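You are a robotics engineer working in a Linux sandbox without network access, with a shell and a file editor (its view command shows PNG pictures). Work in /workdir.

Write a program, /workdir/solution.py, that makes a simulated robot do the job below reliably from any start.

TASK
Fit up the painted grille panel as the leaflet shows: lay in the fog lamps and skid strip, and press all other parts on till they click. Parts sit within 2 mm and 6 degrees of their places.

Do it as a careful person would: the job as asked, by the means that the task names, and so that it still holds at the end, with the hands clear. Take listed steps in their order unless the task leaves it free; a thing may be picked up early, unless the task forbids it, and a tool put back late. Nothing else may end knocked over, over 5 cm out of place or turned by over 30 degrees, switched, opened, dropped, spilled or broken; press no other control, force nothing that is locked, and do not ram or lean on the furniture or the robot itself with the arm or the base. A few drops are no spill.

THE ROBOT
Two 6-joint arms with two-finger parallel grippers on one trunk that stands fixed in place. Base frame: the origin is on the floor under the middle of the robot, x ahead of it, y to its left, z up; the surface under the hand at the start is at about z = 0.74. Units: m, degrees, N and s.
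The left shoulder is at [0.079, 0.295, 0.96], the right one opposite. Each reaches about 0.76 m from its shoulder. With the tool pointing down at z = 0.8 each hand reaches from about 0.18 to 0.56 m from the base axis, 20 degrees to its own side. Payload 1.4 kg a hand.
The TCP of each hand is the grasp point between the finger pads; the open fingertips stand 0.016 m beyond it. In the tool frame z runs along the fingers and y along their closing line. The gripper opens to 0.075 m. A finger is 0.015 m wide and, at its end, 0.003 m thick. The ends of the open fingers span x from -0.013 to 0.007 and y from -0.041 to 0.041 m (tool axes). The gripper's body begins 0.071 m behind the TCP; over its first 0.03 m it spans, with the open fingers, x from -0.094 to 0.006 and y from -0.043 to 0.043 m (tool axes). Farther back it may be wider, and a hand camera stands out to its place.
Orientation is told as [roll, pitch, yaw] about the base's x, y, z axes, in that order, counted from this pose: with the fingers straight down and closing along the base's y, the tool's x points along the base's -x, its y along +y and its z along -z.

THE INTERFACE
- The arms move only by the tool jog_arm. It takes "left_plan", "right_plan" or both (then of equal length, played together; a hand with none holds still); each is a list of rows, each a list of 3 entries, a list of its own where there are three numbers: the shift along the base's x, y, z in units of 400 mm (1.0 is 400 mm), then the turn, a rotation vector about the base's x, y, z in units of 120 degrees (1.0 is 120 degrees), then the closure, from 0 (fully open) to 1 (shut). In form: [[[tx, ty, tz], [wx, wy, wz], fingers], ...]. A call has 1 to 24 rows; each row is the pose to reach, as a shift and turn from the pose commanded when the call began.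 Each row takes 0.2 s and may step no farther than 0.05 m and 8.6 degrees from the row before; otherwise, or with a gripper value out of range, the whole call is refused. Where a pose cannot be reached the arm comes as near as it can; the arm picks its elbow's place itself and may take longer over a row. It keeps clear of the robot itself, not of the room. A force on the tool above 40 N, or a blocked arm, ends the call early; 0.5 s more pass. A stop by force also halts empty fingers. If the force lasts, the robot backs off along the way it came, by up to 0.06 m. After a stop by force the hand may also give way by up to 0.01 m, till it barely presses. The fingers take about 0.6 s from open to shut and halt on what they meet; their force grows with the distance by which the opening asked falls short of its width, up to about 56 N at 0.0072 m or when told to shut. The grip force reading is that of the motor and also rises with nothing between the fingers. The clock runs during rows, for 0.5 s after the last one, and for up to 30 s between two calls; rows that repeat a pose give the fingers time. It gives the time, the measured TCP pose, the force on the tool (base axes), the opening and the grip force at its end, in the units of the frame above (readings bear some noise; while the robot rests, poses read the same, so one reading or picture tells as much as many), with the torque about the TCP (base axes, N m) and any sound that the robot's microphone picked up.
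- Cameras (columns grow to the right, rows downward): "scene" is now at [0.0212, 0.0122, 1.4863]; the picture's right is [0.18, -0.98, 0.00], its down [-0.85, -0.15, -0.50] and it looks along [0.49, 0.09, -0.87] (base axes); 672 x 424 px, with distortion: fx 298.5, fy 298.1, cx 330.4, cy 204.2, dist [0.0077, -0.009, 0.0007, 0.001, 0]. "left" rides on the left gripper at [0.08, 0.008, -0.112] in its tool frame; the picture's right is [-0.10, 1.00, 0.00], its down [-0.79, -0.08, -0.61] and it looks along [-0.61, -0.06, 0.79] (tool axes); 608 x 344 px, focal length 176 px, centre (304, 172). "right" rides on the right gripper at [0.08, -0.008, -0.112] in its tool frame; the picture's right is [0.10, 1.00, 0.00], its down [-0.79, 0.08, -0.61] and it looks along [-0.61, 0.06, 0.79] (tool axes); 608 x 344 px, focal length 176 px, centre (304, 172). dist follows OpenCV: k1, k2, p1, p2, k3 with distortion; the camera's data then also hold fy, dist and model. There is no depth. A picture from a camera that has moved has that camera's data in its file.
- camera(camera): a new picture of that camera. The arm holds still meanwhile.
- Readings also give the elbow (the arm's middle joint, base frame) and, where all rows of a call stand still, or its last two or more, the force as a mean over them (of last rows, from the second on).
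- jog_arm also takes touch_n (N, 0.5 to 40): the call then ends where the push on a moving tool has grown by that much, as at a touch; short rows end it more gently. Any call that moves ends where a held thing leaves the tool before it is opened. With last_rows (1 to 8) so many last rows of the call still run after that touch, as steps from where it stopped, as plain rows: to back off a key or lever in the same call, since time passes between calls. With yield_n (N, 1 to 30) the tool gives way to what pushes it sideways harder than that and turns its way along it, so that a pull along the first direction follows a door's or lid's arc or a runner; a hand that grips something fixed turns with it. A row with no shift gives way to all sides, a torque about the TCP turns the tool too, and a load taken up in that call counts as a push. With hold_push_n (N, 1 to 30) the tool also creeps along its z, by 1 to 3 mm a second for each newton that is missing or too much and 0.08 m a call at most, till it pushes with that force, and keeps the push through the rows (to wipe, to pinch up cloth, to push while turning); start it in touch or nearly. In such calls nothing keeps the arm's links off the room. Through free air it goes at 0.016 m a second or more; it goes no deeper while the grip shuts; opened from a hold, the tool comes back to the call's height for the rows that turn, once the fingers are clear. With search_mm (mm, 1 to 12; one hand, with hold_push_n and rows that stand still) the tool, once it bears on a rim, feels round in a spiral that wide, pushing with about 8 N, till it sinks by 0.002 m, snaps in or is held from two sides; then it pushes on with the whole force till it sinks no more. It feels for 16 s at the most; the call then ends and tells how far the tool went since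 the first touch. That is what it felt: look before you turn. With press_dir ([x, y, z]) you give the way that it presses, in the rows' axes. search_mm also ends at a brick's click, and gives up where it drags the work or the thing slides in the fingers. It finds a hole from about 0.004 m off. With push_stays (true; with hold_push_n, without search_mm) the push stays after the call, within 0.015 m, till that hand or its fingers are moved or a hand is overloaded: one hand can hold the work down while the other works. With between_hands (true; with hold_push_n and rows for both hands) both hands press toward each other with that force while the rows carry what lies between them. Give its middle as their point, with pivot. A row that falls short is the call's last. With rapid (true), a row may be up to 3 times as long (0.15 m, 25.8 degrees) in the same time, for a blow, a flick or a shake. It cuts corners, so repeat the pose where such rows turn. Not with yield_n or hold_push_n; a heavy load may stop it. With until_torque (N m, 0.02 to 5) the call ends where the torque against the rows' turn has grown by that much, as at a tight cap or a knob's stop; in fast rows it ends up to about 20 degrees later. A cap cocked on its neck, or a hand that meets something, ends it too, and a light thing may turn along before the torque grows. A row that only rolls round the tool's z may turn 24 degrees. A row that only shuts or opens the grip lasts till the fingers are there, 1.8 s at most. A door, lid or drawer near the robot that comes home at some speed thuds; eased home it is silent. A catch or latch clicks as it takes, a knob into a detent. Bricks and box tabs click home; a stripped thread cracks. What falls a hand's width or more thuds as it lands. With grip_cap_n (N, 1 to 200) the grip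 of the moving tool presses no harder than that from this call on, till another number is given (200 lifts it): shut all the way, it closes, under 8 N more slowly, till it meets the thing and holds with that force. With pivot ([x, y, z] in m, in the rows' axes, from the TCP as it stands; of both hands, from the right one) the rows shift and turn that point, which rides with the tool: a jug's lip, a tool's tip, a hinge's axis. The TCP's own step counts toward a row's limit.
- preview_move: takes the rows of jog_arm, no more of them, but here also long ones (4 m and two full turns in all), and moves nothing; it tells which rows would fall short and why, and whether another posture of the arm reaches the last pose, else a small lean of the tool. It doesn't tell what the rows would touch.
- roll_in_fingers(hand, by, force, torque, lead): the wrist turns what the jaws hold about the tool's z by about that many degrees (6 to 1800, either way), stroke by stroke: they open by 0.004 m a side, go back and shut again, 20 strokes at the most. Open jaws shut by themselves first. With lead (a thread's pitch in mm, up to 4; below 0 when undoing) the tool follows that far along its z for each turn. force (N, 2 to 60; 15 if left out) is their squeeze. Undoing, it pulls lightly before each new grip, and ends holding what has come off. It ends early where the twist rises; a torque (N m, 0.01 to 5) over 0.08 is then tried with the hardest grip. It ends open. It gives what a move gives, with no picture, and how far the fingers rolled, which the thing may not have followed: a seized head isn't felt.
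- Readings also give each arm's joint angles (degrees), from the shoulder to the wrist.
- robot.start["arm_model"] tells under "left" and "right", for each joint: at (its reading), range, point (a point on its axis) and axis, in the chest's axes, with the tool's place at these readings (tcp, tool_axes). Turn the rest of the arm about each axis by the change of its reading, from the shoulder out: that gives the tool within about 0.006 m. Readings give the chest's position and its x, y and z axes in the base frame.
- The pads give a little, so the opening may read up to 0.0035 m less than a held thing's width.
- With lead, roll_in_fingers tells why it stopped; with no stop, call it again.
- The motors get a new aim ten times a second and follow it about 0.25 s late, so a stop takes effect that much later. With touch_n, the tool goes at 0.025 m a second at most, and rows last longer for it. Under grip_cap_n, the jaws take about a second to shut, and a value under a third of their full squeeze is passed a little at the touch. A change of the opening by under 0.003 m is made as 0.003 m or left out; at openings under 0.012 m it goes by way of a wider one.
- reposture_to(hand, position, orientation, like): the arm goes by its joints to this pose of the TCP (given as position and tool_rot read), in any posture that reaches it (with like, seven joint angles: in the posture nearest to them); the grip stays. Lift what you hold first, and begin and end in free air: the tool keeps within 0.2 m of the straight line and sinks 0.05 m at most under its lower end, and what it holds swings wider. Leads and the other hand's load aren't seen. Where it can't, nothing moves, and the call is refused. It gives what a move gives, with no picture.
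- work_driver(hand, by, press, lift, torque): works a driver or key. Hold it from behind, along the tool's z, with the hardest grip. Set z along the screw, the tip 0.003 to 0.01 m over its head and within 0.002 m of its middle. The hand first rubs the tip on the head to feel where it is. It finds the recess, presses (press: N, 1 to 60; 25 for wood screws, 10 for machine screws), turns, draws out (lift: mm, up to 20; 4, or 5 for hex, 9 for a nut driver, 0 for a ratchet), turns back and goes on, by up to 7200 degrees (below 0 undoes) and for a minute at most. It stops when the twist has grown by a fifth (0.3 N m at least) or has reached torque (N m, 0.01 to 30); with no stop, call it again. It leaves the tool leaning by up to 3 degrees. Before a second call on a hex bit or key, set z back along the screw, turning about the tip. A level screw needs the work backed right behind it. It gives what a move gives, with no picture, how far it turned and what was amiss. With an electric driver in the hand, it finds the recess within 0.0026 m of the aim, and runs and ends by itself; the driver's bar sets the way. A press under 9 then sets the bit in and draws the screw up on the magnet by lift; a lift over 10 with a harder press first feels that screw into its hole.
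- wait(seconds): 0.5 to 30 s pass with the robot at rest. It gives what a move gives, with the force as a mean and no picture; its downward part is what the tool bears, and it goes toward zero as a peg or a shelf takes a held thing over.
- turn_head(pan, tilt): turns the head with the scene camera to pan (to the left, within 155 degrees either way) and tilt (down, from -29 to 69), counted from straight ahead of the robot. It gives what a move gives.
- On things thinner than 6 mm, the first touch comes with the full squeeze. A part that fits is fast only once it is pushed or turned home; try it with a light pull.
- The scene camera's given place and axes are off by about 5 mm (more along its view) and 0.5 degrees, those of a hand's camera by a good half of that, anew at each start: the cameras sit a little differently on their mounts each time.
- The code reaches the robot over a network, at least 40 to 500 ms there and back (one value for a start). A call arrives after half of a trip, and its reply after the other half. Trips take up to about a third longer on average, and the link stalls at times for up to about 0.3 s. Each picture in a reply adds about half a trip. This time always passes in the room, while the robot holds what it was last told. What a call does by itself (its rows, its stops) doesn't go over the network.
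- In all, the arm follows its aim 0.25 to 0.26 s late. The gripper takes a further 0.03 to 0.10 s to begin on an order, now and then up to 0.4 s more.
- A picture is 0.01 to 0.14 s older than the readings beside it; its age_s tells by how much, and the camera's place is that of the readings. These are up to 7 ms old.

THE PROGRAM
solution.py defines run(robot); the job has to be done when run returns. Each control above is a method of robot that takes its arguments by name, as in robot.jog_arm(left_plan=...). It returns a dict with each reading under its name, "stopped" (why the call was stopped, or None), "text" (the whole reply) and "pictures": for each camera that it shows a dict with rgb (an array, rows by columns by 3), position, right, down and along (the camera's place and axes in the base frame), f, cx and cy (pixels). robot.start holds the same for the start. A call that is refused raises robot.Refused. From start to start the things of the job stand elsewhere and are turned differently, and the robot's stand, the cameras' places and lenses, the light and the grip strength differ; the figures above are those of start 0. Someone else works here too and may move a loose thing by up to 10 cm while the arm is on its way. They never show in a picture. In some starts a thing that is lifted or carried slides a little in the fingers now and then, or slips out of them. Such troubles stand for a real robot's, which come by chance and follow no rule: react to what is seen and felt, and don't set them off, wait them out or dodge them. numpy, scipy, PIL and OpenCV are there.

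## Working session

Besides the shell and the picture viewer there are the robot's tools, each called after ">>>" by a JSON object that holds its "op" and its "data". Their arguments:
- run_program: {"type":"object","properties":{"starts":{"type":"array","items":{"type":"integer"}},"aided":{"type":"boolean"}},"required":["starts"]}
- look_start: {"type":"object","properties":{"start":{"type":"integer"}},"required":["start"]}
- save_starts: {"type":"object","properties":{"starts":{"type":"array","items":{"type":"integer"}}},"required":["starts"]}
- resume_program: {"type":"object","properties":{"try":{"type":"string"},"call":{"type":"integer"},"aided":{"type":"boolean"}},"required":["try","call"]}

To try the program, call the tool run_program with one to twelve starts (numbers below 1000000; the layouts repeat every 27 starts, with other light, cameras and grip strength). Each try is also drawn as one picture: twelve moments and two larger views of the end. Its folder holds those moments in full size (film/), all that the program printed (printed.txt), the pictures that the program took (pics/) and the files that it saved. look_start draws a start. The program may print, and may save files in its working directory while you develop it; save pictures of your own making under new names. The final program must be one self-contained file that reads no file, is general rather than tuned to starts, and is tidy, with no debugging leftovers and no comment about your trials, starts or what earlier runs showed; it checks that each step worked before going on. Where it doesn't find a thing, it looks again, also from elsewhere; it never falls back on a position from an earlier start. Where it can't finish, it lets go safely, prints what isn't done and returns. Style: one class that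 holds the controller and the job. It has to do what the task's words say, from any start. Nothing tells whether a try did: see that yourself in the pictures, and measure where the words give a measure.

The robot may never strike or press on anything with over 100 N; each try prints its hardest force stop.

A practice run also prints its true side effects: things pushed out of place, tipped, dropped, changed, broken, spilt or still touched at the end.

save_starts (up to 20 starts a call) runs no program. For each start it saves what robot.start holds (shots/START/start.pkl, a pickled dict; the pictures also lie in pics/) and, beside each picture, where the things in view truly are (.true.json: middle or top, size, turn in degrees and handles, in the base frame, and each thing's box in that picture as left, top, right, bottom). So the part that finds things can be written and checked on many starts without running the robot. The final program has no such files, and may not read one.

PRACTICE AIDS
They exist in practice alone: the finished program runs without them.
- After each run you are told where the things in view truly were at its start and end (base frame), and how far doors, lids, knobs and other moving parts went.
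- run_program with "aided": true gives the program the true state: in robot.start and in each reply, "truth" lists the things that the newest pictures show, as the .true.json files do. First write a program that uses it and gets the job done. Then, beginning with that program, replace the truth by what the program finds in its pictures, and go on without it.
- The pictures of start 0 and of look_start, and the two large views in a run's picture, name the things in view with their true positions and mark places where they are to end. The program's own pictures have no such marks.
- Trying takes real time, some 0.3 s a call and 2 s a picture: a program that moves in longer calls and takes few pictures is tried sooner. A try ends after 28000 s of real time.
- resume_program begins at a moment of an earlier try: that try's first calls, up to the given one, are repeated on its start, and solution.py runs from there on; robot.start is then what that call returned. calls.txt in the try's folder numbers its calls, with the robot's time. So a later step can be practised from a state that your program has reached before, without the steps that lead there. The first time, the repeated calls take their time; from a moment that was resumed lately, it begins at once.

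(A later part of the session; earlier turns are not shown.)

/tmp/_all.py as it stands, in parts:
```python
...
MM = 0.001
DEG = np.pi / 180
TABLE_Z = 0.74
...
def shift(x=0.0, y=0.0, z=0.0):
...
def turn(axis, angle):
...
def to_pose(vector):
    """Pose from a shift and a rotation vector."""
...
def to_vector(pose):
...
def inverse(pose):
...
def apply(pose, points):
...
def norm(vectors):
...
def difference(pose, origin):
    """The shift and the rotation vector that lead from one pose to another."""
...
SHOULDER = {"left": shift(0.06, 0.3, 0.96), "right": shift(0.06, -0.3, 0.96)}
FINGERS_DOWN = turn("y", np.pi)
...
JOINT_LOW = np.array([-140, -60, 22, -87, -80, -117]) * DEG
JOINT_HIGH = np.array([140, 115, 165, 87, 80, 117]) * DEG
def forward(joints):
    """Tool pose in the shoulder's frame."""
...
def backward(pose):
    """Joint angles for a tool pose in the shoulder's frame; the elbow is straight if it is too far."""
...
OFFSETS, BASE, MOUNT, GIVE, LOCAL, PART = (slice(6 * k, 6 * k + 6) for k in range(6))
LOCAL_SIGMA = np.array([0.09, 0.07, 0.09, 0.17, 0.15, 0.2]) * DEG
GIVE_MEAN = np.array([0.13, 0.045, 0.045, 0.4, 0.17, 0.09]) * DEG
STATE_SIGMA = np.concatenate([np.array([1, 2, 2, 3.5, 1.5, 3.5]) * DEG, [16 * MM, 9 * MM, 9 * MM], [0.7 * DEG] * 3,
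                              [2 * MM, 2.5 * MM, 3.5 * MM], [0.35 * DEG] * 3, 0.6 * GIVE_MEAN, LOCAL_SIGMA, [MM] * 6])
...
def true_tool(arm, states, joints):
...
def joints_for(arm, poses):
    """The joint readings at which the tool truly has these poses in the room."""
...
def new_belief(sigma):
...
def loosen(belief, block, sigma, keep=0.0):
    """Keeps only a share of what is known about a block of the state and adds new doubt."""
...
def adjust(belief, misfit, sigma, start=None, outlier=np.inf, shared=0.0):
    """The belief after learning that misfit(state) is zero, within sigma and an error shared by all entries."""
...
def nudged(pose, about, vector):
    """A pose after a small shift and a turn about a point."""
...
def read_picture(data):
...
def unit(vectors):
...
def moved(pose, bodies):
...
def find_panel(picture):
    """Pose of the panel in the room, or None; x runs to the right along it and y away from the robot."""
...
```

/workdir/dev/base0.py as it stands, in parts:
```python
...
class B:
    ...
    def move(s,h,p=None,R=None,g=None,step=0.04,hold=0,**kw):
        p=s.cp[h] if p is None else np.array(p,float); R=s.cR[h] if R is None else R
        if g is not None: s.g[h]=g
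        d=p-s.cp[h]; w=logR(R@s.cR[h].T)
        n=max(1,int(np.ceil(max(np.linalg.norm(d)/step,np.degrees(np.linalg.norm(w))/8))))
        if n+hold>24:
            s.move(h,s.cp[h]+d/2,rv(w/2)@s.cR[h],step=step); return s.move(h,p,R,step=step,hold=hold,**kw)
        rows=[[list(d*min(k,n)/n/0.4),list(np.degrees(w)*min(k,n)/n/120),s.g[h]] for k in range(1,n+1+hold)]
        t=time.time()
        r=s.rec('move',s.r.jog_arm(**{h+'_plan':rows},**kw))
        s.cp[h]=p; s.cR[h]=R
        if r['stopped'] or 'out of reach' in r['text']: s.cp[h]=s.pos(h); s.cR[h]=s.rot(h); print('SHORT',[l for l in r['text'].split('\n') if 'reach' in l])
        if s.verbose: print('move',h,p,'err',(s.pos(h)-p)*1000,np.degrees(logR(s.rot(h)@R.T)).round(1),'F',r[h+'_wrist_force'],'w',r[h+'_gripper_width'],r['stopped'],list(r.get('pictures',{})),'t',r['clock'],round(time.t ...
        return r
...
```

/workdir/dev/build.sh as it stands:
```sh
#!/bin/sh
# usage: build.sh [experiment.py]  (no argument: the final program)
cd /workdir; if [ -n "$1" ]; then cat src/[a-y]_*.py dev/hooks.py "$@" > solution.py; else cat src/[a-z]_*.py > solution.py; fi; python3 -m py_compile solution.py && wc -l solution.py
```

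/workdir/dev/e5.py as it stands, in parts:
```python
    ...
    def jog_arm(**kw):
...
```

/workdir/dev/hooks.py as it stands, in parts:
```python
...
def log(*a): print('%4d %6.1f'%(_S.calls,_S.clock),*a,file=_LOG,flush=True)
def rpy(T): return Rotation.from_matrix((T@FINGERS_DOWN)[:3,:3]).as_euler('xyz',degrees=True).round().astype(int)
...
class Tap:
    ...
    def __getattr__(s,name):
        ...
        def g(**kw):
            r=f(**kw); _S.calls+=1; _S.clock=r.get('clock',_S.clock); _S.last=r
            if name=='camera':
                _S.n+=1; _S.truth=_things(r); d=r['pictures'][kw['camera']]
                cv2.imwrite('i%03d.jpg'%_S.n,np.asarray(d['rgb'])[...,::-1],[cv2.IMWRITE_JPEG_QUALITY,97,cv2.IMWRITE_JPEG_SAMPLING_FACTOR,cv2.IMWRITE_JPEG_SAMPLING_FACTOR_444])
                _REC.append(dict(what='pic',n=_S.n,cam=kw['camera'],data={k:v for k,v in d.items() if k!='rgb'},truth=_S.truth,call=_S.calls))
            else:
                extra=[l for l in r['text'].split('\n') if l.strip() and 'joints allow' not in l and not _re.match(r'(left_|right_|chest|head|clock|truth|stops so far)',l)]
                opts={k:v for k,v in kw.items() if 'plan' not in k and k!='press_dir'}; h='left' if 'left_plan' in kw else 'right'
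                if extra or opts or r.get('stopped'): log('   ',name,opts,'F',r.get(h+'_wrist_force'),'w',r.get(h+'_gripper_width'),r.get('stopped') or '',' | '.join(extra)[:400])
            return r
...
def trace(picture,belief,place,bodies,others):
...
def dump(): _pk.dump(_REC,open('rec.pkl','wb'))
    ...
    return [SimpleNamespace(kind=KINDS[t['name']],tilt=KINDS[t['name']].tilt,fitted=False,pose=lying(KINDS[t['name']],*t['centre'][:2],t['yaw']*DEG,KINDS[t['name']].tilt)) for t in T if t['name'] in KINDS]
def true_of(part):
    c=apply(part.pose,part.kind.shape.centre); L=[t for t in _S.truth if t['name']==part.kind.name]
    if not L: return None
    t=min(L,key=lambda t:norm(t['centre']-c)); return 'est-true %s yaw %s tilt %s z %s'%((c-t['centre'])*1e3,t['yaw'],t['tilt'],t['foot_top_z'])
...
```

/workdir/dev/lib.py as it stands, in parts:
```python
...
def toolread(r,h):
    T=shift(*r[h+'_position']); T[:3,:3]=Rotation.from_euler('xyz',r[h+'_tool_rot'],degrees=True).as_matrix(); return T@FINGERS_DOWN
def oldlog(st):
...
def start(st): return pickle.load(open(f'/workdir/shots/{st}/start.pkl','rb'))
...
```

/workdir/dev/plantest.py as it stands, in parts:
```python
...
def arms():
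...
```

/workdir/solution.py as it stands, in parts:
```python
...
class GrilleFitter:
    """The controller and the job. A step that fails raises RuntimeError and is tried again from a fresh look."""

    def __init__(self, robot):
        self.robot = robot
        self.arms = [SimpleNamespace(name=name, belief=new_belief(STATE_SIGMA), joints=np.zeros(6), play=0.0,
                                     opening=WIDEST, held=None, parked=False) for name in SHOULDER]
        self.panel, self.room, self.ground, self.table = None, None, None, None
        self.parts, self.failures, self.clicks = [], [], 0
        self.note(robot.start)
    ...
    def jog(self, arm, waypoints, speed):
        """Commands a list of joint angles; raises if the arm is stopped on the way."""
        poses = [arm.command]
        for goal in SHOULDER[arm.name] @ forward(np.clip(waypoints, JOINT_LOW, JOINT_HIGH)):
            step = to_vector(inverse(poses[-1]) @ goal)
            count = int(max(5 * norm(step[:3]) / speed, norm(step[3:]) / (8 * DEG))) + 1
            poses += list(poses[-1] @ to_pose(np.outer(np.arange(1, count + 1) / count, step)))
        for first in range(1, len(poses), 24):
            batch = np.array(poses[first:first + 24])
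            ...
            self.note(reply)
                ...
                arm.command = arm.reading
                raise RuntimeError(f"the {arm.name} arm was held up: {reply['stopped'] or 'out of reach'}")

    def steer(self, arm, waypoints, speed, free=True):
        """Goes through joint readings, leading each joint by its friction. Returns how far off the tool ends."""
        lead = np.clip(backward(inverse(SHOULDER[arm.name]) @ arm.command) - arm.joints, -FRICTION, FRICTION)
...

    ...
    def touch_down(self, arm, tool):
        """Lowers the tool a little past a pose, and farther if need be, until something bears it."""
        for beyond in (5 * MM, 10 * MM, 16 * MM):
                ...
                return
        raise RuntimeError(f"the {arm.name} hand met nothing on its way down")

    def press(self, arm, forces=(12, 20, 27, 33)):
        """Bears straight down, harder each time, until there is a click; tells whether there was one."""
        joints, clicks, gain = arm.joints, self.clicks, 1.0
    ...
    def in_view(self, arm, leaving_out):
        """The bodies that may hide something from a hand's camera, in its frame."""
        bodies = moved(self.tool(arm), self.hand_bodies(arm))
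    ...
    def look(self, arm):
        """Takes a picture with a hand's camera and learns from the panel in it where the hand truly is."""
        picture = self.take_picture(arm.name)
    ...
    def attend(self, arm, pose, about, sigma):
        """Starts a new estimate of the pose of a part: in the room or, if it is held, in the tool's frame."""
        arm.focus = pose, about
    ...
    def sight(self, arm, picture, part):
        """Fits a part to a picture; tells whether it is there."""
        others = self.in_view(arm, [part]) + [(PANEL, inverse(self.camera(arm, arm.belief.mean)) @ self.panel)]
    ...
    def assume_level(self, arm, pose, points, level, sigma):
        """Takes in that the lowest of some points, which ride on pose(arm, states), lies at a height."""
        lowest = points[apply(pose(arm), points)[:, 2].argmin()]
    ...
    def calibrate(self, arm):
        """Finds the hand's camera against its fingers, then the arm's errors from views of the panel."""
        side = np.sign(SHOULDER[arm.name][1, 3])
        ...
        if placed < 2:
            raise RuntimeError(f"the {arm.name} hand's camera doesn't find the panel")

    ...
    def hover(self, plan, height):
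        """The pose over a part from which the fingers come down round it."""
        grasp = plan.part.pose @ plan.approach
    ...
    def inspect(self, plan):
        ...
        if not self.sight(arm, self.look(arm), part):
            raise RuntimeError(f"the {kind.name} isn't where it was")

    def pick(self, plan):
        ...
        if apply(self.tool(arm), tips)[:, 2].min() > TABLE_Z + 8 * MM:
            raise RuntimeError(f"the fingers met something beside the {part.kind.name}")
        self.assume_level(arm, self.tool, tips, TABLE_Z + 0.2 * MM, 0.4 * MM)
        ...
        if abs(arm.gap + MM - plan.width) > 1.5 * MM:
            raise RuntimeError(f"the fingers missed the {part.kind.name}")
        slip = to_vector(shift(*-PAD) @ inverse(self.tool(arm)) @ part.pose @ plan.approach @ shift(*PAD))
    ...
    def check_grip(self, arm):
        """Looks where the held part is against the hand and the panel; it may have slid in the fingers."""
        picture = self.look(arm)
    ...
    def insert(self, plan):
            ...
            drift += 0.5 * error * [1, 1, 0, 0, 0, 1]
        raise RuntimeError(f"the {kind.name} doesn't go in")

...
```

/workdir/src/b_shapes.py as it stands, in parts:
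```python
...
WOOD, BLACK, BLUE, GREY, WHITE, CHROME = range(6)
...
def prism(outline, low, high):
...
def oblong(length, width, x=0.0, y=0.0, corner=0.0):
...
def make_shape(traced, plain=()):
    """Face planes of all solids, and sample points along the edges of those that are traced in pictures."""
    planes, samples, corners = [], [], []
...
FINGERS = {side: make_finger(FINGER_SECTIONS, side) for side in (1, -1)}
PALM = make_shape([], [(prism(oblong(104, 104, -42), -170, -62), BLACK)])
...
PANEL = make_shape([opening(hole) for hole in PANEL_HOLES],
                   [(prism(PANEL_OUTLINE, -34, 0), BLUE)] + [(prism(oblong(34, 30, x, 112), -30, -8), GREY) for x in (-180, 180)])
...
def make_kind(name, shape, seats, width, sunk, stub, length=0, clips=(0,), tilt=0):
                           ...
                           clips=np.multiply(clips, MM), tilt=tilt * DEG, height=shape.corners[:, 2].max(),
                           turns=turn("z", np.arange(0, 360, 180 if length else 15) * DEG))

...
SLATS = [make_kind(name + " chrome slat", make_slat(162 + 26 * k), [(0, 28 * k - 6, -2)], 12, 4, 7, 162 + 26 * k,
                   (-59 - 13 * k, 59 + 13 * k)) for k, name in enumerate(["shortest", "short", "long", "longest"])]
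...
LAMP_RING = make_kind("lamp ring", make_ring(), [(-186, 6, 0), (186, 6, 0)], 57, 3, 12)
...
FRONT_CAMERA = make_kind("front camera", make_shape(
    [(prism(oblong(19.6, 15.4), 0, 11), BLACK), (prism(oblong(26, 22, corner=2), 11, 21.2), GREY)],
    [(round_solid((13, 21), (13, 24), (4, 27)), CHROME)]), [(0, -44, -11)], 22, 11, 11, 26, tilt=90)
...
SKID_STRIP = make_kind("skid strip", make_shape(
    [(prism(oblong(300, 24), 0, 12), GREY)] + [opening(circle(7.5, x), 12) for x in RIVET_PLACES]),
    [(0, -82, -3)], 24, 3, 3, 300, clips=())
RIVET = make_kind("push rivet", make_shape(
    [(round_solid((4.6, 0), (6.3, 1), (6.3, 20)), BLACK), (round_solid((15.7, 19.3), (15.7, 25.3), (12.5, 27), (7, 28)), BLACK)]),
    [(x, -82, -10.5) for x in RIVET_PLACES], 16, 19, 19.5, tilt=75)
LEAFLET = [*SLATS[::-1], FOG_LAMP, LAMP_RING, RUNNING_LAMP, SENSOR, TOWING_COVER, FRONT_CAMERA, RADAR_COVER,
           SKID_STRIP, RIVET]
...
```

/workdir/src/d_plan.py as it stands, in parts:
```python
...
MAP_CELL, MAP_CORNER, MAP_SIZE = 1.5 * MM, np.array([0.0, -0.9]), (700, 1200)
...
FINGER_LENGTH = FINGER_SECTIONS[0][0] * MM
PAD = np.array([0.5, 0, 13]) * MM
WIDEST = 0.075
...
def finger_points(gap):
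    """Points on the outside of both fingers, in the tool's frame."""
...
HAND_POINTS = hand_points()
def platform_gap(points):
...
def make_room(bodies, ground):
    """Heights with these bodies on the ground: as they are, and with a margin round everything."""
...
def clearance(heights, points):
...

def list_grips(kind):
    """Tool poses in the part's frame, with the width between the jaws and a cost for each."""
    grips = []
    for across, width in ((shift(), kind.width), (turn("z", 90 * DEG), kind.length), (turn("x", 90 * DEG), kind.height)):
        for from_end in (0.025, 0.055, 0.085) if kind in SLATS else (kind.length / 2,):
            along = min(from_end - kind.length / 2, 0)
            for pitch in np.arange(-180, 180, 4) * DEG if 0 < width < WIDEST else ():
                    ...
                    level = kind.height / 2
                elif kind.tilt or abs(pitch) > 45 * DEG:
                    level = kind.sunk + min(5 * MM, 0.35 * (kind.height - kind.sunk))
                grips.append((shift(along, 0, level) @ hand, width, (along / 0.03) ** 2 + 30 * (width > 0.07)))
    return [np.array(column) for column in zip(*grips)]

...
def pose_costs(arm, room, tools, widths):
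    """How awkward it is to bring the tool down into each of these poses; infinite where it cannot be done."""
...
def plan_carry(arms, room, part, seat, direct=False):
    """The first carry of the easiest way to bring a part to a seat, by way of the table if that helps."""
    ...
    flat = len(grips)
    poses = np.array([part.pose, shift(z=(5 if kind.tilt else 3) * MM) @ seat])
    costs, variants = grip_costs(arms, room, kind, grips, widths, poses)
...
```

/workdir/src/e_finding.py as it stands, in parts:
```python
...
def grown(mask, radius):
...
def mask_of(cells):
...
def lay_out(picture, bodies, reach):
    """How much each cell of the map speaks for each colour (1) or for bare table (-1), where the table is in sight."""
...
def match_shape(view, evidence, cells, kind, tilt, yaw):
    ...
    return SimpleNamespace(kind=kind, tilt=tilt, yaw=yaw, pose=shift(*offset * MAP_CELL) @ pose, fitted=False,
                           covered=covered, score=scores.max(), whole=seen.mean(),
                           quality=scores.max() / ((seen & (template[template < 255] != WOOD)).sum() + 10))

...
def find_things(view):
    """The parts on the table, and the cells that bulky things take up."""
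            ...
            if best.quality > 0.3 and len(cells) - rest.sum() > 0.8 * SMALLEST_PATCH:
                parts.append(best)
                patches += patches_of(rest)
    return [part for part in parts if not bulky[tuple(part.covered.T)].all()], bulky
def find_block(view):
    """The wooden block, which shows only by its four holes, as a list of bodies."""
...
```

```bash
cd /workdir && python3 - <<'E'
s=open('src/d_plan.py').read()
s=s.replace('''    for across, width in ((shift(), kind.width), (turn("z", 90 * DEG), kind.length), (turn("x", 90 * DEG), kind.height)):
''','''    for across, width in ((shift(), kind.width), (turn("z", 90 * DEG), kind.length),
                          (turn("x", 90 * DEG), kind.height), (turn("x", -90 * DEG), kind.height)):
''')
s=s.replace("def list_grips(kind):","def list_grips(kind, tilt):").replace("list_grips(kind)\n    flat","list_grips(kind, part.tilt)\n    flat")
s=s.replace('''                grips.append((shift(along, 0, level) @ hand, width, (along / 0.03) ** 2 + 30 * (width > 0.07)))
''','''                if tilt or hand[2, 2] < -0.45:
                    grips.append((shift(along, 0, level) @ hand, width, (along / 0.03) ** 2 + 90 * (width > 0.07)))
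''').replace("elif kind.tilt or abs(pitch) > 45 * DEG:","elif tilt or abs(pitch) > 45 * DEG:").replace("(5 if kind.tilt else 3)","(5 if part.tilt else 3)")
open('src/d_plan.py','w').write(s)
E
cat > src/f_job.py <<'E'


FRICTION = np.array([0.17, 0.33, 0.26, 0.15, 0.19, 0.16]) * DEG
STIFFNESS = np.array([80, 80, 80, 10, 10, 10])
PARKED = {"left": shift(0.12, 0.56, 1.0) @ turn("z", 70 * DEG) @ FINGERS_DOWN,
          "right": shift(0.12, -0.56, 1.0) @ turn("z", -70 * DEG) @ FINGERS_DOWN}
VIEWPOINTS = [(0.32, 0.05, -80), (0.31, 0.27, -85), (0.5, 0.2, -40), (0.3, 0.5, -60), (0.5, 0.45, -20)]
PLATFORM = make_shape([], [(prism(oblong(332, 880), 800, 875), BLACK)])


def middle(part):
    return apply(part.pose, part.kind.shape.centre)


def overlap(part, other):
    """Whether two sightings are of the same thing."""
    first, second = (apply(p.pose, p.kind.shape.centre + np.outer(np.linspace(-0.25, 0.25, 15), [p.kind.length, 0, 0]))
                     for p in (part, other))
    return norm(first[:, None, :2] - second[:, :2]).min() < 0.008 + 0.3 * (part.kind.width + other.kind.width)


class GrilleFitter:
    """The controller and the job. A step that fails raises RuntimeError and is tried again from a fresh look."""

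    def __init__(self, robot):
        self.robot = robot
        self.arms = [SimpleNamespace(name=name, belief=new_belief(STATE_SIGMA), joints=np.zeros(6), play=0.0, moves=0,
                                     opening=WIDEST, held=None, parked=False) for name in SHOULDER]
        self.ground, self.table = np.full(MAP_SIZE, TABLE_Z, np.float32), np.zeros(MAP_SIZE, bool)
        self.panel, self.room = None, make_room([], self.ground)
        self.parts, self.blocks, self.failures, self.clicks = [], [], [], 0
        self.note(robot.start)
        for arm in self.arms:
            arm.belief.mean[GIVE], arm.command = GIVE_MEAN, arm.reading
            arm.mount = inverse(arm.reading) @ read_picture(robot.start["pictures"][arm.name]).pose

    # Moving

    def note(self, reply):
        for arm in self.arms:
            reading = shift(*reply[arm.name + "_position"])
            reading[:3, :3] = Rotation.from_euler("xyz", reply[arm.name + "_tool_rot"], degrees=True).as_matrix()
            self.follow(arm, reading @ FINGERS_DOWN)
            arm.gap, arm.force = reply[arm.name + "_gripper_width"], np.array(reply[arm.name + "_wrist_force"])
        self.clicks += reply["text"].count("snap")

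    def follow(self, arm, reading):
        joints = backward(inverse(SHOULDER[arm.name]) @ reading)
        step = joints - arm.joints
        arm.reading, arm.joints, arm.play = reading, joints, np.clip(arm.play - step[0] / GIVE_MEAN[0], -1, 1)
        keep = np.exp(-norm(step) / 0.6 - min(10 * norm(step), 0.03))
        stretched = 1 + max(50 - joints[2] / DEG, 0) / 8
        loosen(arm.belief, LOCAL, LOCAL_SIGMA * stretched * np.sqrt(1 - keep**2), keep)

    def tool(self, arm, states=None):
        return true_tool(arm, arm.belief.mean if states is None else states, arm.joints)

    def jog(self, arm, goals, speed):
        """Commands a list of poses; raises if the arm is stopped on the way."""
        poses = [arm.command]
        for goal in goals:
            step = to_vector(inverse(poses[-1]) @ goal)
            count = int(max(5 * norm(step[:3]) / speed, norm(step[3:]) / (8 * DEG))) + 1
            poses += list(poses[-1] @ to_pose(np.outer(np.arange(1, count + 1) / count, step)))
        for first in range(1, len(poses), 24):
            batch = np.array(poses[first:first + 24])
            rows = [[(step[:3] / 0.4).tolist(), (step[3:] / DEG / 120).tolist(), float(max(1 - arm.opening / WIDEST, 0))]
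                    for step in difference(batch, arm.command)]
            reply = self.robot.jog_arm(**{arm.name + "_plan": rows})
            self.note(reply)
            arm.parked, arm.command = False, batch[-1]
            if reply["stopped"] or "out of reach" in reply["text"]:
                arm.command, arm.moves = arm.reading, 0
                raise RuntimeError(f"the {arm.name} arm was held up: {reply['stopped'] or 'out of reach'}")

    def steer(self, arm, waypoints, speed):
        """Goes through joint readings, leading each joint by its friction. Returns how far off the tool ends."""
        lead = np.clip(backward(inverse(SHOULDER[arm.name]) @ arm.command) - arm.joints, -FRICTION, FRICTION)
        waypoints, commands = np.clip(waypoints, JOINT_LOW, JOINT_HIGH), []
        for last, joints in zip([arm.joints, *waypoints], waypoints):
            sliding = FRICTION * np.sign(joints - last)
            lead = sliding + (lead - sliding) * np.exp(-np.abs(joints - last) / (0.15 * DEG))
            commands.append(SHOULDER[arm.name] @ forward(joints + lead))
        self.jog(arm, commands + commands[-1:] * 2, speed)
        return difference(arm.reading, SHOULDER[arm.name] @ forward(waypoints[-1]))

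    def go(self, arm, *tools, speed=0.06):
        """Takes the tool along straight lines through poses in the room. Returns how far off it ends."""
        route = [self.tool(arm)]
        for tool in tools:
            step = to_vector(inverse(route[-1]) @ tool)
            count = int(6 * norm(step[:3]) / speed) + 1
            route += list(route[-1] @ to_pose(np.outer(np.arange(1, count + 1) / count, step)))
        return self.steer(arm, joints_for(arm, np.array(route[1:])), 0.2)[:3]

    def settle(self, arm, tool):
        """Goes to a pose more exactly than friction allows in one move."""
        lead = np.zeros(3)
        for _ in range(5):
            error = self.go(arm, shift(*lead) @ tool) + lead
            if norm(error) < 1.1 * MM:
                break
            lead -= 0.6 * np.clip(error, -4 * MM, 4 * MM)

    def set_jaws(self, arm, opening):
        arm.opening = opening
        self.jog(arm, [arm.command] * 5, 0.2)

    def rise(self, arm, height):
        self.go(arm, shift(z=height) @ self.tool(arm))

    def touch_down(self, arm, tool):
        """Lowers the tool a little past a pose, and farther if need be, until something bears it."""
        for beyond in (6 * MM, 11 * MM, 17 * MM, 24 * MM):
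            if self.go(arm, shift(z=-beyond) @ tool, speed=0.04)[2] > 3.2 * MM:
                return
        raise RuntimeError(f"the {arm.name} hand met nothing on its way down")

    def press(self, arm, forces=(13, 21, 28, 33)):
        """Bears straight down, harder each time, until there is a click; tells whether there was one."""
        joints, clicks, gain = arm.joints, self.clicks, 1.0
        heights = apply(forward(joints + 1e-5 * np.eye(7, 6)), PAD)[:, 2]
        per_newton = (heights[6] - heights[:6]) / 1e-5 / STIFFNESS
        for force in forces:
            self.jog(arm, [SHOULDER[arm.name] @ forward(joints + gain * force * per_newton)] * 3, 0.06)
            gain = np.clip(gain * force / max(norm(arm.force), 1), 0.6, 1.3)
            if self.clicks > clicks:
                break
        self.jog(arm, [SHOULDER[arm.name] @ forward(arm.joints - 0.08 * norm(arm.force) * per_newton)] * 3, 0.06)
        return self.clicks > clicks

    def travel(self, arm, tool):
        for other in self.arms:
            if other is not arm:
                self.park(other)
        self.cross(arm, joints_for(arm, tool))

    def park(self, arm):
        if not arm.parked:
            self.cross(arm, backward(inverse(SHOULDER[arm.name]) @ PARKED[arm.name]))
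            arm.parked = True

    def cross(self, arm, goal):
        """Up, across and down to a posture, drawing the arm in or out if something tall stands in the way."""
        count = int(np.abs((goal - arm.joints) * [1.5, 1, 1, 1, 1, 1]).max() / (6 * DEG)) + 2
        direct = true_tool(arm, arm.belief.mean, np.linspace(arm.joints, goal, count))
        points = np.vstack([finger_points(arm.gap), finger_points(arm.opening), HAND_POINTS])
        if arm.held:
            points = np.vstack([points, apply(self.in_hand(arm), arm.held.kind.shape.points[::5])])
        inward = unit((SHOULDER[arm.name] - direct)[:, :2, 3]) * np.minimum(3 * np.sin(np.linspace(0, np.pi, count)), 1)[:, None]
        routes = []
        for pull in (0, -0.04, 0.04, -0.08, 0.08, -0.14, 0.14, 0.2):
            route = shift(*(pull * inward).T) @ direct
            level = (route[:, 2, 3] - clearance(self.room.coarse, apply(route, points))).max() + 0.02
            route[:, 2, 3] = np.maximum(route[:, 2, 3], min(level, 0.87))
            cramped = np.maximum(0.01 - platform_gap(apply(route, points)), 0).sum()
            blocked = (clearance(self.room.coarse, apply(route, points)) < 0).sum()
            routes.append((abs(pull) + 20 * cramped + blocked, route))
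        joints = joints_for(arm, min(routes, key=lambda entry: entry[0])[1])
        error = self.steer(arm, np.vstack([joints[:1], joints, joints[-1:], goal]), 0.12 if arm.held else 0.22)
        # The robot doesn't tell which pose it was last commanded; moves through free air show it.
        arm.moves += 1
        arm.command = nudged(arm.command, arm.command[:3, 3], error / min(arm.moves, 6))

    # Seeing

    def take_picture(self, camera):
        reply = self.robot.camera(camera=camera)
        self.clicks += reply["text"].count("snap")
        return read_picture(reply["pictures"][camera])

    def hand_bodies(self, arm):
        return [(FINGERS[side], shift(y=side * arm.gap / 2)) for side in FINGERS] + [(PALM, shift())]

    def panel_bodies(self):
        return [(PANEL, self.panel)] + [(part.kind.shape, part.pose) for part in self.parts if part.fitted]

    def camera(self, arm, states):
        return self.tool(arm, states) @ arm.mount @ to_pose(states[..., MOUNT])

    def in_view(self, arm, leaving_out):
        """The bodies that may hide something from a hand's camera, in its frame."""
        bodies = moved(self.tool(arm), self.hand_bodies(arm))
        bodies += [(part.kind.shape, self.part_pose(arm) if part is arm.held else part.pose) for part in self.parts
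                   if not any(part is other for other in leaving_out)]
        return moved(inverse(self.camera(arm, arm.belief.mean)), bodies)

    def look(self, arm):
        """Takes a picture with a hand's camera and learns from the panel in it where the hand truly is."""
        picture = self.take_picture(arm.name)
        self.follow(arm, picture.pose @ inverse(arm.mount))
        marks = [part for part in self.parts if part.fitted and WOOD not in part.kind.shape.colours]
        fit = trace(picture, arm.belief, lambda states: inverse(self.camera(arm, states)),
                    [(PANEL, self.panel)] + [(part.kind.shape, part.pose) for part in marks], self.in_view(arm, marks))
        picture.placed = fit.share > 0.6 and fit.length > 30
        if picture.placed:
            arm.belief = fit
        picture.pose = self.camera(arm, arm.belief.mean)
        return picture

    def attend(self, arm, pose, about, sigma):
        """Starts a new estimate of the pose of a part: in the room or, if it is held, in the tool's frame."""
        arm.focus = pose, about
        loosen(arm.belief, PART, np.multiply(sigma, [MM, MM, MM, DEG, DEG, DEG]))

    def in_hand(self, arm, states=None):
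        return nudged(*arm.focus, (arm.belief.mean if states is None else states)[..., PART])

    def part_pose(self, arm, states=None):
        return self.tool(arm, states) @ self.in_hand(arm, states) if arm.held else self.in_hand(arm, states)

    def trace_part(self, arm, picture, part, belief):
        others = self.in_view(arm, [part]) + [(PANEL, inverse(self.camera(arm, belief.mean)) @ self.panel)]
        return trace(picture, belief, lambda states: inverse(self.camera(arm, states)) @ self.part_pose(arm, states),
                     [(part.kind.shape, shift())], others)

    def sight(self, arm, picture, part):
        """Fits a part to a picture; tells whether it is there."""
        fit = self.trace_part(arm, picture, part, arm.belief)
        if fit.share > 0.4:
            arm.belief = fit
            part.pose = self.part_pose(arm)
        return fit.share > 0.4

    def assume_level(self, arm, pose, points, level, sigma):
        """Takes in that the lowest of some points, which ride on pose(arm, states), lies at a height."""
        lowest = points[apply(pose(arm), points)[:, 2].argmin()]
        arm.belief = adjust(arm.belief, lambda states: apply(pose(arm, states), lowest)[:, 2:] - level, sigma)

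    def calibrate(self, arm):
        """Finds the hand's camera against its fingers, then the arm's errors from views of the panel."""
        side = np.sign(SHOULDER[arm.name][1, 3])
        centre = apply(self.panel, [-0.1 * side, -0.03, 0])
        centre[0] = min(centre[0], 0.45)
        bearing = np.arctan2(*(centre - SHOULDER[arm.name][:3, 3])[1::-1])
        self.travel(arm, shift(0.4, 0.42 * side, 0.86) @ turn("y", 10 * DEG) @ FINGERS_DOWN)
        for opening in (WIDEST, 0.025):
            self.set_jaws(arm, opening)
            fit = trace(self.take_picture(arm.name), arm.belief,
                        lambda states: inverse(arm.mount @ to_pose(states[..., MOUNT])), self.hand_bodies(arm), [])
            if fit.share > 0.5:
                arm.belief = fit
        arm.opening = WIDEST
        placed = 0
        for yaw, pitch, height in ((0, -10, 0.11), (70, -10, 0.08), (30, -32, 0.08), (-40, -5, 0.08), (0, 0, 0.13)):
            self.travel(arm, shift(*centre) @ shift(z=height) @ turn("z", bearing + side * yaw * DEG)
                        @ turn("y", pitch * DEG) @ FINGERS_DOWN)
            placed += self.look(arm).placed
            if placed == 4:
                break
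        if placed < 2:
            raise RuntimeError(f"the {arm.name} hand's camera doesn't find the panel")

    def loose(self, kind):
        """The likeliest sightings of a kind, no more than there are places left for it."""
        parts = sorted((part for part in self.parts if part.kind is kind), key=lambda part: -part.fitted - part.quality)
        return [part for part in parts[:len(kind.seats)] if not part.fitted]

    def map_room(self, leaving_out=None):
        parts = [part for kind in LEAFLET for part in self.loose(kind) if part is not leaving_out]
        self.room = make_room(self.panel_bodies() + self.blocks + [(part.kind.shape, part.pose) for part in parts], self.ground)
        self.room.failures, self.room.table = self.failures, self.table

    def survey(self):
        """Looks over the table from the head, with both arms out of the way."""
        for arm in self.arms:
            self.park(arm)
        for pan, tilt in np.roll([(0, 60), (-12, 55), (12, 64)], -len(self.failures), 0).tolist():
            self.robot.turn_head(pan=pan, tilt=tilt)
            picture = self.take_picture("scene")
            panel = find_panel(picture)
            if panel is not None:
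                break
        else:
            raise RuntimeError("the panel isn't in sight")
        self.panel = panel if self.panel is None else self.panel
        picture.pose = self.panel @ inverse(panel) @ picture.pose
        view = lay_out(picture, self.panel_bodies(), 1.4)
        parts, bulky = find_things(view)
        self.parts = [part for part in self.parts if part.fitted] + parts
        self.blocks = find_block(view) or self.blocks
        self.ground, self.table = np.float32(TABLE_Z + 0.25 * bulky), ~grown(~view.table, 0.02)
        self.map_room()

    def notice(self, arm, picture, reach):
        """Brings the list of parts up to date with those that lie in full view of a hand's camera."""
        hiding = self.panel_bodies() + moved(self.tool(arm), self.hand_bodies(arm)) + [(PLATFORM, shift())]
        found = find_things(lay_out(picture, hiding, reach))[0]
        for part in found:
            if part.whole > 0.95 and part.quality > 0.45:
                self.parts = [other for other in self.parts if other.fitted or not overlap(part, other)] + [part]
        return found

    def look_round(self, kind):
        """Looks for a kind of part with the hands' cameras, which see where the head doesn't."""
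        for (x, y, yaw), arm in [(point, arm) for point in VIEWPOINTS for arm in self.arms]:
            side = np.sign(SHOULDER[arm.name][1, 3])
            arm.opening = WIDEST
            self.travel(arm, shift(x, side * y, 0.88) @ turn("z", side * yaw * DEG) @ turn("y", 15 * DEG) @ FINGERS_DOWN)
            self.notice(arm, self.look(arm), 0.42)
            if self.loose(kind):
                return
        raise RuntimeError(f"no {kind.name} is in sight")

    # Handling

    def choose(self, kind, seats):
        """Plans the next carry for whichever part of a kind and whichever of its seats go together best."""
        options = []
        for part in self.loose(kind):
            self.map_room(part)
            options += [(plan_carry(self.arms, self.room, part, seat, direct=True), seat) for seat in seats]
        plan, seat = min(options, key=lambda option: (option[0].cost, option[0].reach))
        return self.plan(plan.part, seat), seat

    def plan(self, part, seat):
        self.map_room(part)
        plan = plan_carry(self.arms, self.room, part, seat)
        if np.isinf(plan.cost):
            raise RuntimeError(f"the {part.kind.name} is out of reach")
        return plan

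    def hover(self, plan, height):
        """The pose over a part from which the fingers come down round it."""
        grasp = plan.part.pose @ plan.approach
        top = apply(plan.part.pose, plan.part.kind.shape.corners)[:, 2].max()
        return shift(z=top + height - apply(grasp, finger_points(plan.width + 0.02))[:, 2].min()) @ grasp

    def inspect(self, plan):
        """Looks closely at a part on the table; tells whether it lies as it seemed to."""
        arm, part, kind, expected = plan.arm, plan.part, plan.part.kind, plan.part.pose
        self.map_room()
        arm.opening = plan.width + 0.025
        self.travel(arm, self.hover(plan, 0.032))
        picture = self.look(arm)
        if kind.length < 0.1:
            found = [other for other in self.notice(arm, picture, 0.27) if other.kind is kind]
            nearest = min(found, key=lambda other: norm(middle(other) - middle(part)), default=None)
            self.parts = [other for other in self.parts if other is not part and other is not nearest]
            if not nearest:
                raise RuntimeError(f"the {kind.name} isn't where it was")
            self.parts.append(part)
            part.pose = min(nearest.pose @ kind.turns, key=lambda pose: norm(difference(pose, expected)[3:]))
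            part.tilt, part.quality = nearest.tilt, 1.0
        yaw_doubt = 8 if part.tilt else 0.4 / kind.length if kind.length else 0
        doubt = 3 if kind.length < 0.1 else 7
        self.attend(arm, part.pose, middle(part), [doubt, doubt, 0, 0, 0, yaw_doubt])
        if not self.sight(arm, picture, part) and kind.length > 0.1:
            raise RuntimeError(f"the {kind.name} isn't where it was")
        change = difference(part.pose, expected)
        return norm(change[:3]) < 0.025 and norm(change[3:]) < 15 * DEG

    def pick(self, plan):
        arm, part = plan.arm, plan.part
        self.map_room(part)
        arm.opening = plan.width + next((spare for spare in (16 * MM, 12 * MM, 9 * MM) if clearance(
            self.room.fine, apply(part.pose @ plan.approach, finger_points(plan.width + spare + 4 * MM))) > 0), 6 * MM)
        self.go(arm, self.hover(plan, 0.008))
        self.sight(arm, self.look(arm), part)
        grasp, tips = part.pose @ plan.approach, finger_points(arm.gap)
        self.go(arm, self.hover(plan, 0.004))
        self.touch_down(arm, shift(z=TABLE_Z - apply(grasp, tips)[:, 2].min()) @ grasp)
        if apply(self.tool(arm), tips)[:, 2].min() > TABLE_Z + 8 * MM:
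            raise RuntimeError(f"the fingers met something beside the {part.kind.name}")
        self.assume_level(arm, self.tool, tips, TABLE_Z + 0.2 * MM, 0.4 * MM)
        self.sight(arm, self.look(arm), part)
        self.settle(arm, part.pose @ plan.approach)
        self.set_jaws(arm, 0)
        if abs(arm.gap + MM - plan.width) > (1.8 * MM if plan.seat is not None else 0.5 * plan.width):
            raise RuntimeError(f"the fingers missed the {part.kind.name}")
        slip = to_vector(shift(*-PAD) @ inverse(self.tool(arm)) @ part.pose @ plan.approach @ shift(*PAD))
        arm.held = part
        self.attend(arm, nudged(inverse(plan.grip), PAD, slip * [1, 0, 1, 0, 1, 0]), PAD, [0.8, 0.3, 0.3, 0.5, 0.7, 0.7])
        self.sight(arm, self.look(arm), part)
        arm.grip, arm.taken_from = self.in_hand(arm), self.part_pose(arm)
        self.rise(arm, 0.015)

    def check_grip(self, arm):
        """Looks where the held part is against the hand and the panel; it may have slid in the fingers."""
        if arm.gap < 4 * MM:
            raise RuntimeError(f"the {arm.held.kind.name} slipped out of the fingers")
        picture = self.look(arm)
        fits = []
        for sigma in ([3, 0.3, 2, 0.5, 5, 0.5], [0.7, 0.2, 0.2, 0.3, 0.4, 0.5]):
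            self.attend(arm, arm.grip, PAD, sigma)
            fits.append(self.trace_part(arm, picture, arm.held, arm.belief))
        slid, stayed = fits
        if slid.share > max(0.55, stayed.share + 0.2):
            arm.belief = slid
            arm.grip = self.in_hand(arm)
        elif stayed.share > 0.45:
            arm.belief = stayed

    def holding_at(self, arm, pose, height=0.0):
        return shift(z=height) @ pose @ inverse(self.in_hand(arm))

    def let_go(self, arm):
        self.set_jaws(arm, arm.gap + 0.009)
        arm.held = None
        self.rise(arm, 0.035)

    def put_down(self, arm, pose):
        self.travel(arm, self.holding_at(arm, pose, 0.02))
        self.check_grip(arm)
        self.touch_down(arm, self.holding_at(arm, pose))
        self.rise(arm, 0.5 * MM)
        arm.held.pose = shift(*difference(self.part_pose(arm), pose)[:2]) @ pose
        self.let_go(arm)

    def insert(self, plan):
        """Dips the held part at its place, and at points round it, until it sinks in. Tells whether it is home."""
        arm, kind, clicks = plan.arm, plan.part.kind, self.clicks
        upright = (plan.end @ plan.grip)[2, 2] < -np.cos(35 * DEG) and plan.end[2, 2] > np.cos(6 * DEG)
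        self.travel(arm, self.holding_at(arm, plan.end, kind.stub + 0.016))
        self.check_grip(arm)
        self.go(arm, self.holding_at(arm, plan.end, kind.stub + 0.005))
        self.check_grip(arm)
        drift = np.zeros(6)
        for dip in range(24):
            aim = plan.end @ shift(*np.multiply(kind.spread, dip**0.5 * turn("z", 2.4 * dip)[:2, 0]))
            led = nudged(aim, aim[:3, 3], -drift)
            heights = kind.stub + np.array([4, 3, -18 if kind in SLATS else -12]) * MM
            lift = max(heights[0] - difference(self.part_pose(arm), aim)[2], 0)
            self.go(arm, shift(z=lift) @ self.tool(arm), *[self.holding_at(arm, led, height) for height in heights], speed=0.035)
            self.check_grip(arm)
            error = difference(self.part_pose(arm), aim)
            drift += 0.5 * error * [1, 1, 0, 0, 0, 1]
            if error[2] < max(kind.stub - 2.5 * MM, 0.45 * kind.stub) or dip % 6 == 5:
                self.go(arm, self.holding_at(arm, self.part_pose(arm), -error[2] - 7 * MM), speed=0.035)
                if self.clicks > clicks or len(kind.clips) and upright and self.press(arm):
                    return True
                if not len(kind.clips) or not upright:
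                    self.press(arm, (6,))
                    if difference(self.part_pose(arm), aim)[2] < 0.5 * kind.stub:
                        return not len(kind.clips) or self.clicks > clicks
        raise RuntimeError(f"the {kind.name} doesn't go in")

    def push_home(self, part):
        """Presses a part that lies in its seat with the fingertips; tells whether it clicked."""
        kind = part.kind
        opening = 0.047 if kind is LAMP_RING else 0.0
        hands = (turn("z", np.arange(0, 360, 15) * DEG)[:, None] @ turn("y", np.arange(-36, 13, 4) * DEG)).reshape(-1, 4, 4)
        self.map_room()
        for along in sorted({0, *kind.clips}, key=abs) * 2:
            tools = part.pose @ shift(along, 0, kind.height) @ hands @ FINGERS_DOWN @ shift(z=-FINGER_LENGTH)
            costs = np.array([pose_costs(arm, self.room, shift(z=5 * MM) @ tools, np.full(len(tools), opening))
                              + 3 * arm.parked for arm in self.arms])
            hand, index = np.unravel_index(costs.argmin(), costs.shape)
            arm, tool = self.arms[hand], tools[index]
            if np.isfinite(costs.min()):
                arm.opening = opening
                self.travel(arm, shift(z=0.014) @ tool)
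                self.look(arm)
                self.settle(arm, shift(z=0.009) @ tool)
                self.touch_down(arm, tool)
                clicked = self.press(arm)
                self.rise(arm, 0.02)
                if clicked:
                    return True
        return False

    # The job

    def carry(self, kind, seats):
        """Takes one part of a kind to one of the seats, or to a place on the table on the way there."""
        if not self.loose(kind):
            self.look_round(kind)
        plan, seat = self.choose(kind, seats)
        while not self.inspect(plan):
            plan = self.plan(plan.part, seat)
        arm, part = plan.arm, plan.part
        self.failures.append((arm.name, part.pose @ plan.approach))
        self.pick(plan)
        if plan.seat is None:
            self.put_down(arm, plan.end)
            return
        home = self.insert(plan)
        part.pose, part.tilt, part.fitted = seat, 0.0, True
        self.let_go(arm)
        if not home and not self.push_home(part):
            print(f"Not done: the {kind.name} lies in its place but didn't click.")

    def recover(self):
        """Frees the hands after a mishap and looks afresh."""
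        for arm in self.arms:
            if arm.held and arm.gap > 4 * MM:
                self.rise(arm, 0.03)
                self.put_down(arm, arm.taken_from)
            elif not arm.parked:
                self.let_go(arm)
        self.survey()

    def open_seats(self, kind):
        taken = [part.pose for part in self.parts if part.fitted and part.kind is kind]
        return [seat for seat in self.panel @ kind.seats if not any(np.allclose(seat, pose) for pose in taken)]

    def fit_all(self, kind):
        upset = False
        for _ in range(4 + 4 * len(kind.seats)):
            try:
                if upset:
                    self.recover()
                if not self.open_seats(kind):
                    return
                self.carry(kind, self.open_seats(kind))
                upset = False
            except RuntimeError as trouble:
                print(f"Trying again: {trouble}.")
                upset = True

    def run(self):
        self.survey()
        for arm in self.arms:
            self.calibrate(arm)
        for kind in LEAFLET:
            self.fit_all(kind)
        self.survey()
E
python3 - <<'E'
s=open('/workdir/src/b_shapes.py').read()
s=s.replace("turns=turn(\"z\", np.arange(0, 360, 180 if length else 15) * DEG))","spread=np.array([1.0 if length > 100 else 0.42, 0.42]) * MM,\n                           turns=turn(\"z\", np.arange(0, 360, 180 if length else 15) * DEG))")
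open('/workdir/src/b_shapes.py','w').write(s)
s=open('/workdir/src/e_finding.py').read()
s=s.replace('''                parts.append(best)
                patches''','''                best.whole = view.seen[grown(mask_of(best.covered), 4 * MM)].all()
                parts.append(best)
                patches''').replace(" whole=seen.mean(),\n                          ","")
open('/workdir/src/e_finding.py','w').write(s)
s=open('/workdir/src/f_job.py').read()
s=s.replace("part.whole > 0.95 and","part.whole and")
open('/workdir/src/f_job.py','w').write(s)
E
python3 - <<'E'
s=open('/workdir/dev/hooks.py').read()
s=s[:s.index('def true_of')]+'''def true_part(j,kind,c):
    L=[t for t in _S.truth if t['name']==kind.name]
    return min(L,key=lambda t:norm(t['centre']-c)) if L else None
def true_of(j,part,pose):
    c=apply(pose,part.kind.shape.centre); t=true_part(j,part.kind,c)
    if t is None or norm(t['centre']-c)>.15: return ''
    return 'true-ref %s yaw %d tilt %d'%((t['centre']-c)*1e3,t['yaw'],t['tilt'])
SHORT={k.name:n for k,n in zip(LEAFLET,['s4','s3','s2','s1','fog','ring','run','sens','tow','cam','radar','strip','rivet'])}
def brief(parts): return ' '.join('%s%s(%.2f,%.2f)q%.1f'%(SHORT[p.kind.name],'/%d'%round(p.tilt/DEG) if p.tilt!=p.kind.tilt else '',*middle(p)[:2],p.quality) for p in parts if not p.fitted)
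def wrap(j,name,before=None,after=None):
    f=getattr(j,name)
    def g(*a,**k):
        if before: before(*a,**k)
        r=f(*a,**k)
        if after: after(r,*a,**k)
        return r
    setattr(j,name,g)
_print=print
def print(*a,**k):
    if 'file' in k: _print(*a,**k)
    else: log('PRINT',*a)
def instrument(j):
    S=_S; S.plan=None
    def sv(r):
        cnt={SHORT[k.name]:sum(p.kind is k for p in j.parts)-len(k.seats) for k in LEAFLET}
        log('SURVEY #%d'%S.n,{k:v for k,v in cnt.items() if v},'block',len(j.blocks)); log('  parts',brief(j.parts))
        log('  truth',' '.join('%s(%.3f,%.3f,%.3f)t%d'%(SHORT.get(t['name']),*t['centre'],t['tilt']) for t in S.truth))
        _REC.append(dict(what='survey',n=S.n,panel=j.panel,parts=[(p.kind.name,p.pose,p.fitted,p.tilt) for p in j.parts]))
    wrap(j,'survey',after=sv)
    def nt(r,arm,pic,*a):
        log('  notice #%d'%S.n,brief(r)); _REC.append(dict(what='notice',n=S.n,pose=pic.pose,tool=j.tool(arm),gap=arm.gap,panel=j.panel,parts=[(p.kind.name,p.pose,p.fitted,p.tilt) for p in j.parts]))
    wrap(j,'notice',after=nt)
    def pl(p,*a):
        S.plan=p; log('PLAN',SHORT[p.part.kind.name],p.arm.name,'cost %.0f'%p.cost,'at',p.part.pose[:2,3]*1e3,rpy(p.part.pose@p.approach),'->',rpy(p.end@p.grip),'w%.0f'%(p.width/MM),'seat' if p.seat is not None else 'STOP %s'%(p.end[:2,3]*1e3))
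    wrap(j,'plan',after=pl)
    wrap(j,'inspect',after=lambda r,p:log(' inspected #%d'%S.n,r,true_of(j,p.part,p.part.pose)))
    wrap(j,'pick',after=lambda r,p:log(' picked #%d gap %.1f'%(S.n,p.arm.gap/MM),'grip',to_vector(shift(*-PAD)@p.arm.grip@p.grip@shift(*PAD))/U,true_of(j,p.part,p.arm.taken_from)))
    wrap(j,'check_grip',after=lambda r,arm,*a:log('  #%d at'%S.n,to_vector(inverse(S.plan.end)@j.part_pose(arm))/U,'grip',to_vector(shift(*-PAD)@j.in_hand(arm)@S.plan.grip@shift(*PAD))/U,'Fz %.0f'%arm.force[2],true_of(j,arm.held,S.plan.end)))
    wrap(j,'press',after=lambda r,arm,*a:log('  press',a,r))
    wrap(j,'push_home',before=lambda p:log(' push_home'),after=lambda r,p:log(' pushed',r))
    wrap(j,'insert',after=lambda r,p:log(' inserted',SHORT[p.part.kind.name],r))
    wrap(j,'look_round',before=lambda k:log('LOOKROUND',k.name))
    wrap(j,'fit_all',after=lambda r,k:(log('DONE' if not j.open_seats(k) else 'GAVEUP',k.name),dump()))
def run(robot):
    j=GrilleFitter(Tap(robot)); instrument(j)
    try: body(j)
    except Exception: log(_tb.format_exc()); _print(_tb.format_exc()[-500:])
    log('END real %.0f cpu %.0f'%(_time.time()-_S.t0,_time.process_time())); dump()
'''
open('/workdir/dev/hooks.py','w').write(s)
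E
cat > dev/e7.py <<'E'
def body(j):
    j.survey()
    for a in j.arms: j.calibrate(a)
    for kind in [SKID_STRIP,RIVET,FRONT_CAMERA]:
        j.fit_all(kind)
    j.survey()
E
dev/build.sh dev/e7.py
```

```text
1398 solution.py
```

>>> {"op": "run_program", "data": {"starts": [0,7], "aided": true}}

```text
start 0: the program ran to its end; ended at 855 s after 359 calls; force stops 0; side effects: none; picture: runs/013_start0/film.png
truly, at the start (base frame, m): fog lamp middle [0.41, 0.502, 0.758], turned -97.0 degrees; fog lamp middle [0.27, 0.518, 0.758], turned 159.0 degrees; skid strip middle [0.457, -0.327, 0.746], turned 3.0 degrees; longest chrome slat middle [0.283, 0.222, 0.747], turned 88.0 degrees; long chrome slat middle [0.324, -0.047, 0.747], turned -82.0 degrees; short chrome slat middle [0.401, -0.177, 0.747], turned 7.0 degrees; shortest chrome slat middle [0.367, 0.075, 0.747], turned 96.0 degrees; lamp ring middle [0.545, 0.39, 0.749], turned 129.0 degrees; lamp ring middle [0.384, 0.355, 0.749], turned 76.0 degrees; running lamp middle [0.443, 0.574, 0.749], turned -1.0 degrees; running lamp middle [0.235, 0.173, 0.749], turned 96.0 degrees; parking sensor middle [0.621, 0.162, 0.75], turned -51.0 degrees; parking sensor middle [0.464, -0.256, 0.75], turned -4.0 degrees; radar cover middle [0.616, 0.063, 0.748], turned -98.0 degrees; front camera middle [0.582, -0.162, 0.751], turned -16.0 degrees; towing eye cover middle [0.271, -0.242, 0.748], turned 130.0 degrees
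truly, at the end (base frame, m): fog lamp middle [0.41, 0.502, 0.758], turned -97.0 degrees; fog lamp middle [0.27, 0.518, 0.758], turned 159.0 degrees; skid strip middle [0.396, 0.093, 0.777], turned 96.0 degrees; longest chrome slat middle [0.283, 0.222, 0.747], turned 88.0 degrees; long chrome slat middle [0.324, -0.047, 0.747], turned -82.0 degrees; short chrome slat middle [0.401, -0.177, 0.747], turned 7.0 degrees; shortest chrome slat middle [0.367, 0.075, 0.747], turned 96.0 degrees; lamp ring middle [0.545, 0.39, 0.749], turned 129.0 degrees; lamp ring middle [0.384, 0.355, 0.749], turned 76.0 degrees; running lamp middle [0.443, 0.574, 0.749], turned -1.0 degrees; running lamp middle [0.235, 0.173, 0.749], turned 96.0 degrees; parking sensor middle [0.621, 0.162, 0.75], turned -51.0 degrees; parking sensor middle [0.464, -0.256, 0.75], turned -4.0 degrees; radar cover middle [0.616, 0.063, 0.748], turned -98.0 degrees; front camera middle [0.434, 0.097, 0.775], turned 96.0 degrees; towing eye cover middle [0.271, -0.242, 0.748], turned 130.0 degrees

start 7: the program ran to its end; ended at 928 s after 455 calls; force stops 1, the hardest at 40 N; side effects: none; picture: runs/013_start7/film.png
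truly, at the start (base frame, m): fog lamp middle [0.343, 0.456, 0.758], turned 154.0 degrees; fog lamp middle [0.443, 0.267, 0.758], turned 149.0 degrees; skid strip middle [0.462, -0.455, 0.746], turned 2.0 degrees; longest chrome slat middle [0.248, 0.104, 0.747], turned -78.0 degrees; long chrome slat middle [0.47, -0.252, 0.747], turned 179.0 degrees; short chrome slat middle [0.33, -0.093, 0.747], turned -94.0 degrees; shortest chrome slat middle [0.332, 0.103, 0.747], turned -88.0 degrees; lamp ring middle [0.643, 0.251, 0.749], turned 165.0 degrees; lamp ring middle [0.504, 0.454, 0.749], turned -157.0 degrees; running lamp middle [0.337, 0.236, 0.749], turned -9.0 degrees; running lamp middle [0.359, 0.367, 0.749], turned -58.0 degrees; parking sensor middle [0.242, -0.101, 0.75], turned -69.0 degrees; parking sensor middle [0.679, -0.275, 0.75], turned -143.0 degrees; radar cover middle [0.264, -0.243, 0.748], turned 6.0 degrees; front camera middle [0.625, -0.077, 0.751], turned 13.0 degrees; towing eye cover middle [0.257, -0.176, 0.748], turned -154.0 degrees
truly, at the end (base frame, m): fog lamp middle [0.343, 0.456, 0.758], turned 154.0 degrees; fog lamp middle [0.443, 0.267, 0.758], turned 149.0 degrees; skid strip middle [0.373, 0.001, 0.777], turned 89.0 degrees; longest chrome slat middle [0.248, 0.104, 0.747], turned -78.0 degrees; long chrome slat middle [0.47, -0.252, 0.747], turned 179.0 degrees; short chrome slat middle [0.33, -0.093, 0.747], turned -94.0 degrees; shortest chrome slat middle [0.332, 0.103, 0.747], turned -88.0 degrees; lamp ring middle [0.643, 0.251, 0.749], turned 165.0 degrees; lamp ring middle [0.504, 0.454, 0.749], turned -157.0 degrees; running lamp middle [0.337, 0.236, 0.749], turned -9.0 degrees; running lamp middle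 [0.359, 0.367, 0.749], turned -58.0 degrees; parking sensor middle [0.242, -0.101, 0.75], turned -69.0 degrees; parking sensor middle [0.679, -0.275, 0.75], turned -143.0 degrees; radar cover middle [0.264, -0.243, 0.748], turned 6.0 degrees; front camera middle [0.411, 0.0, 0.775], turned 89.0 degrees; towing eye cover middle [0.257, -0.176, 0.748], turned -154.0 degrees
```

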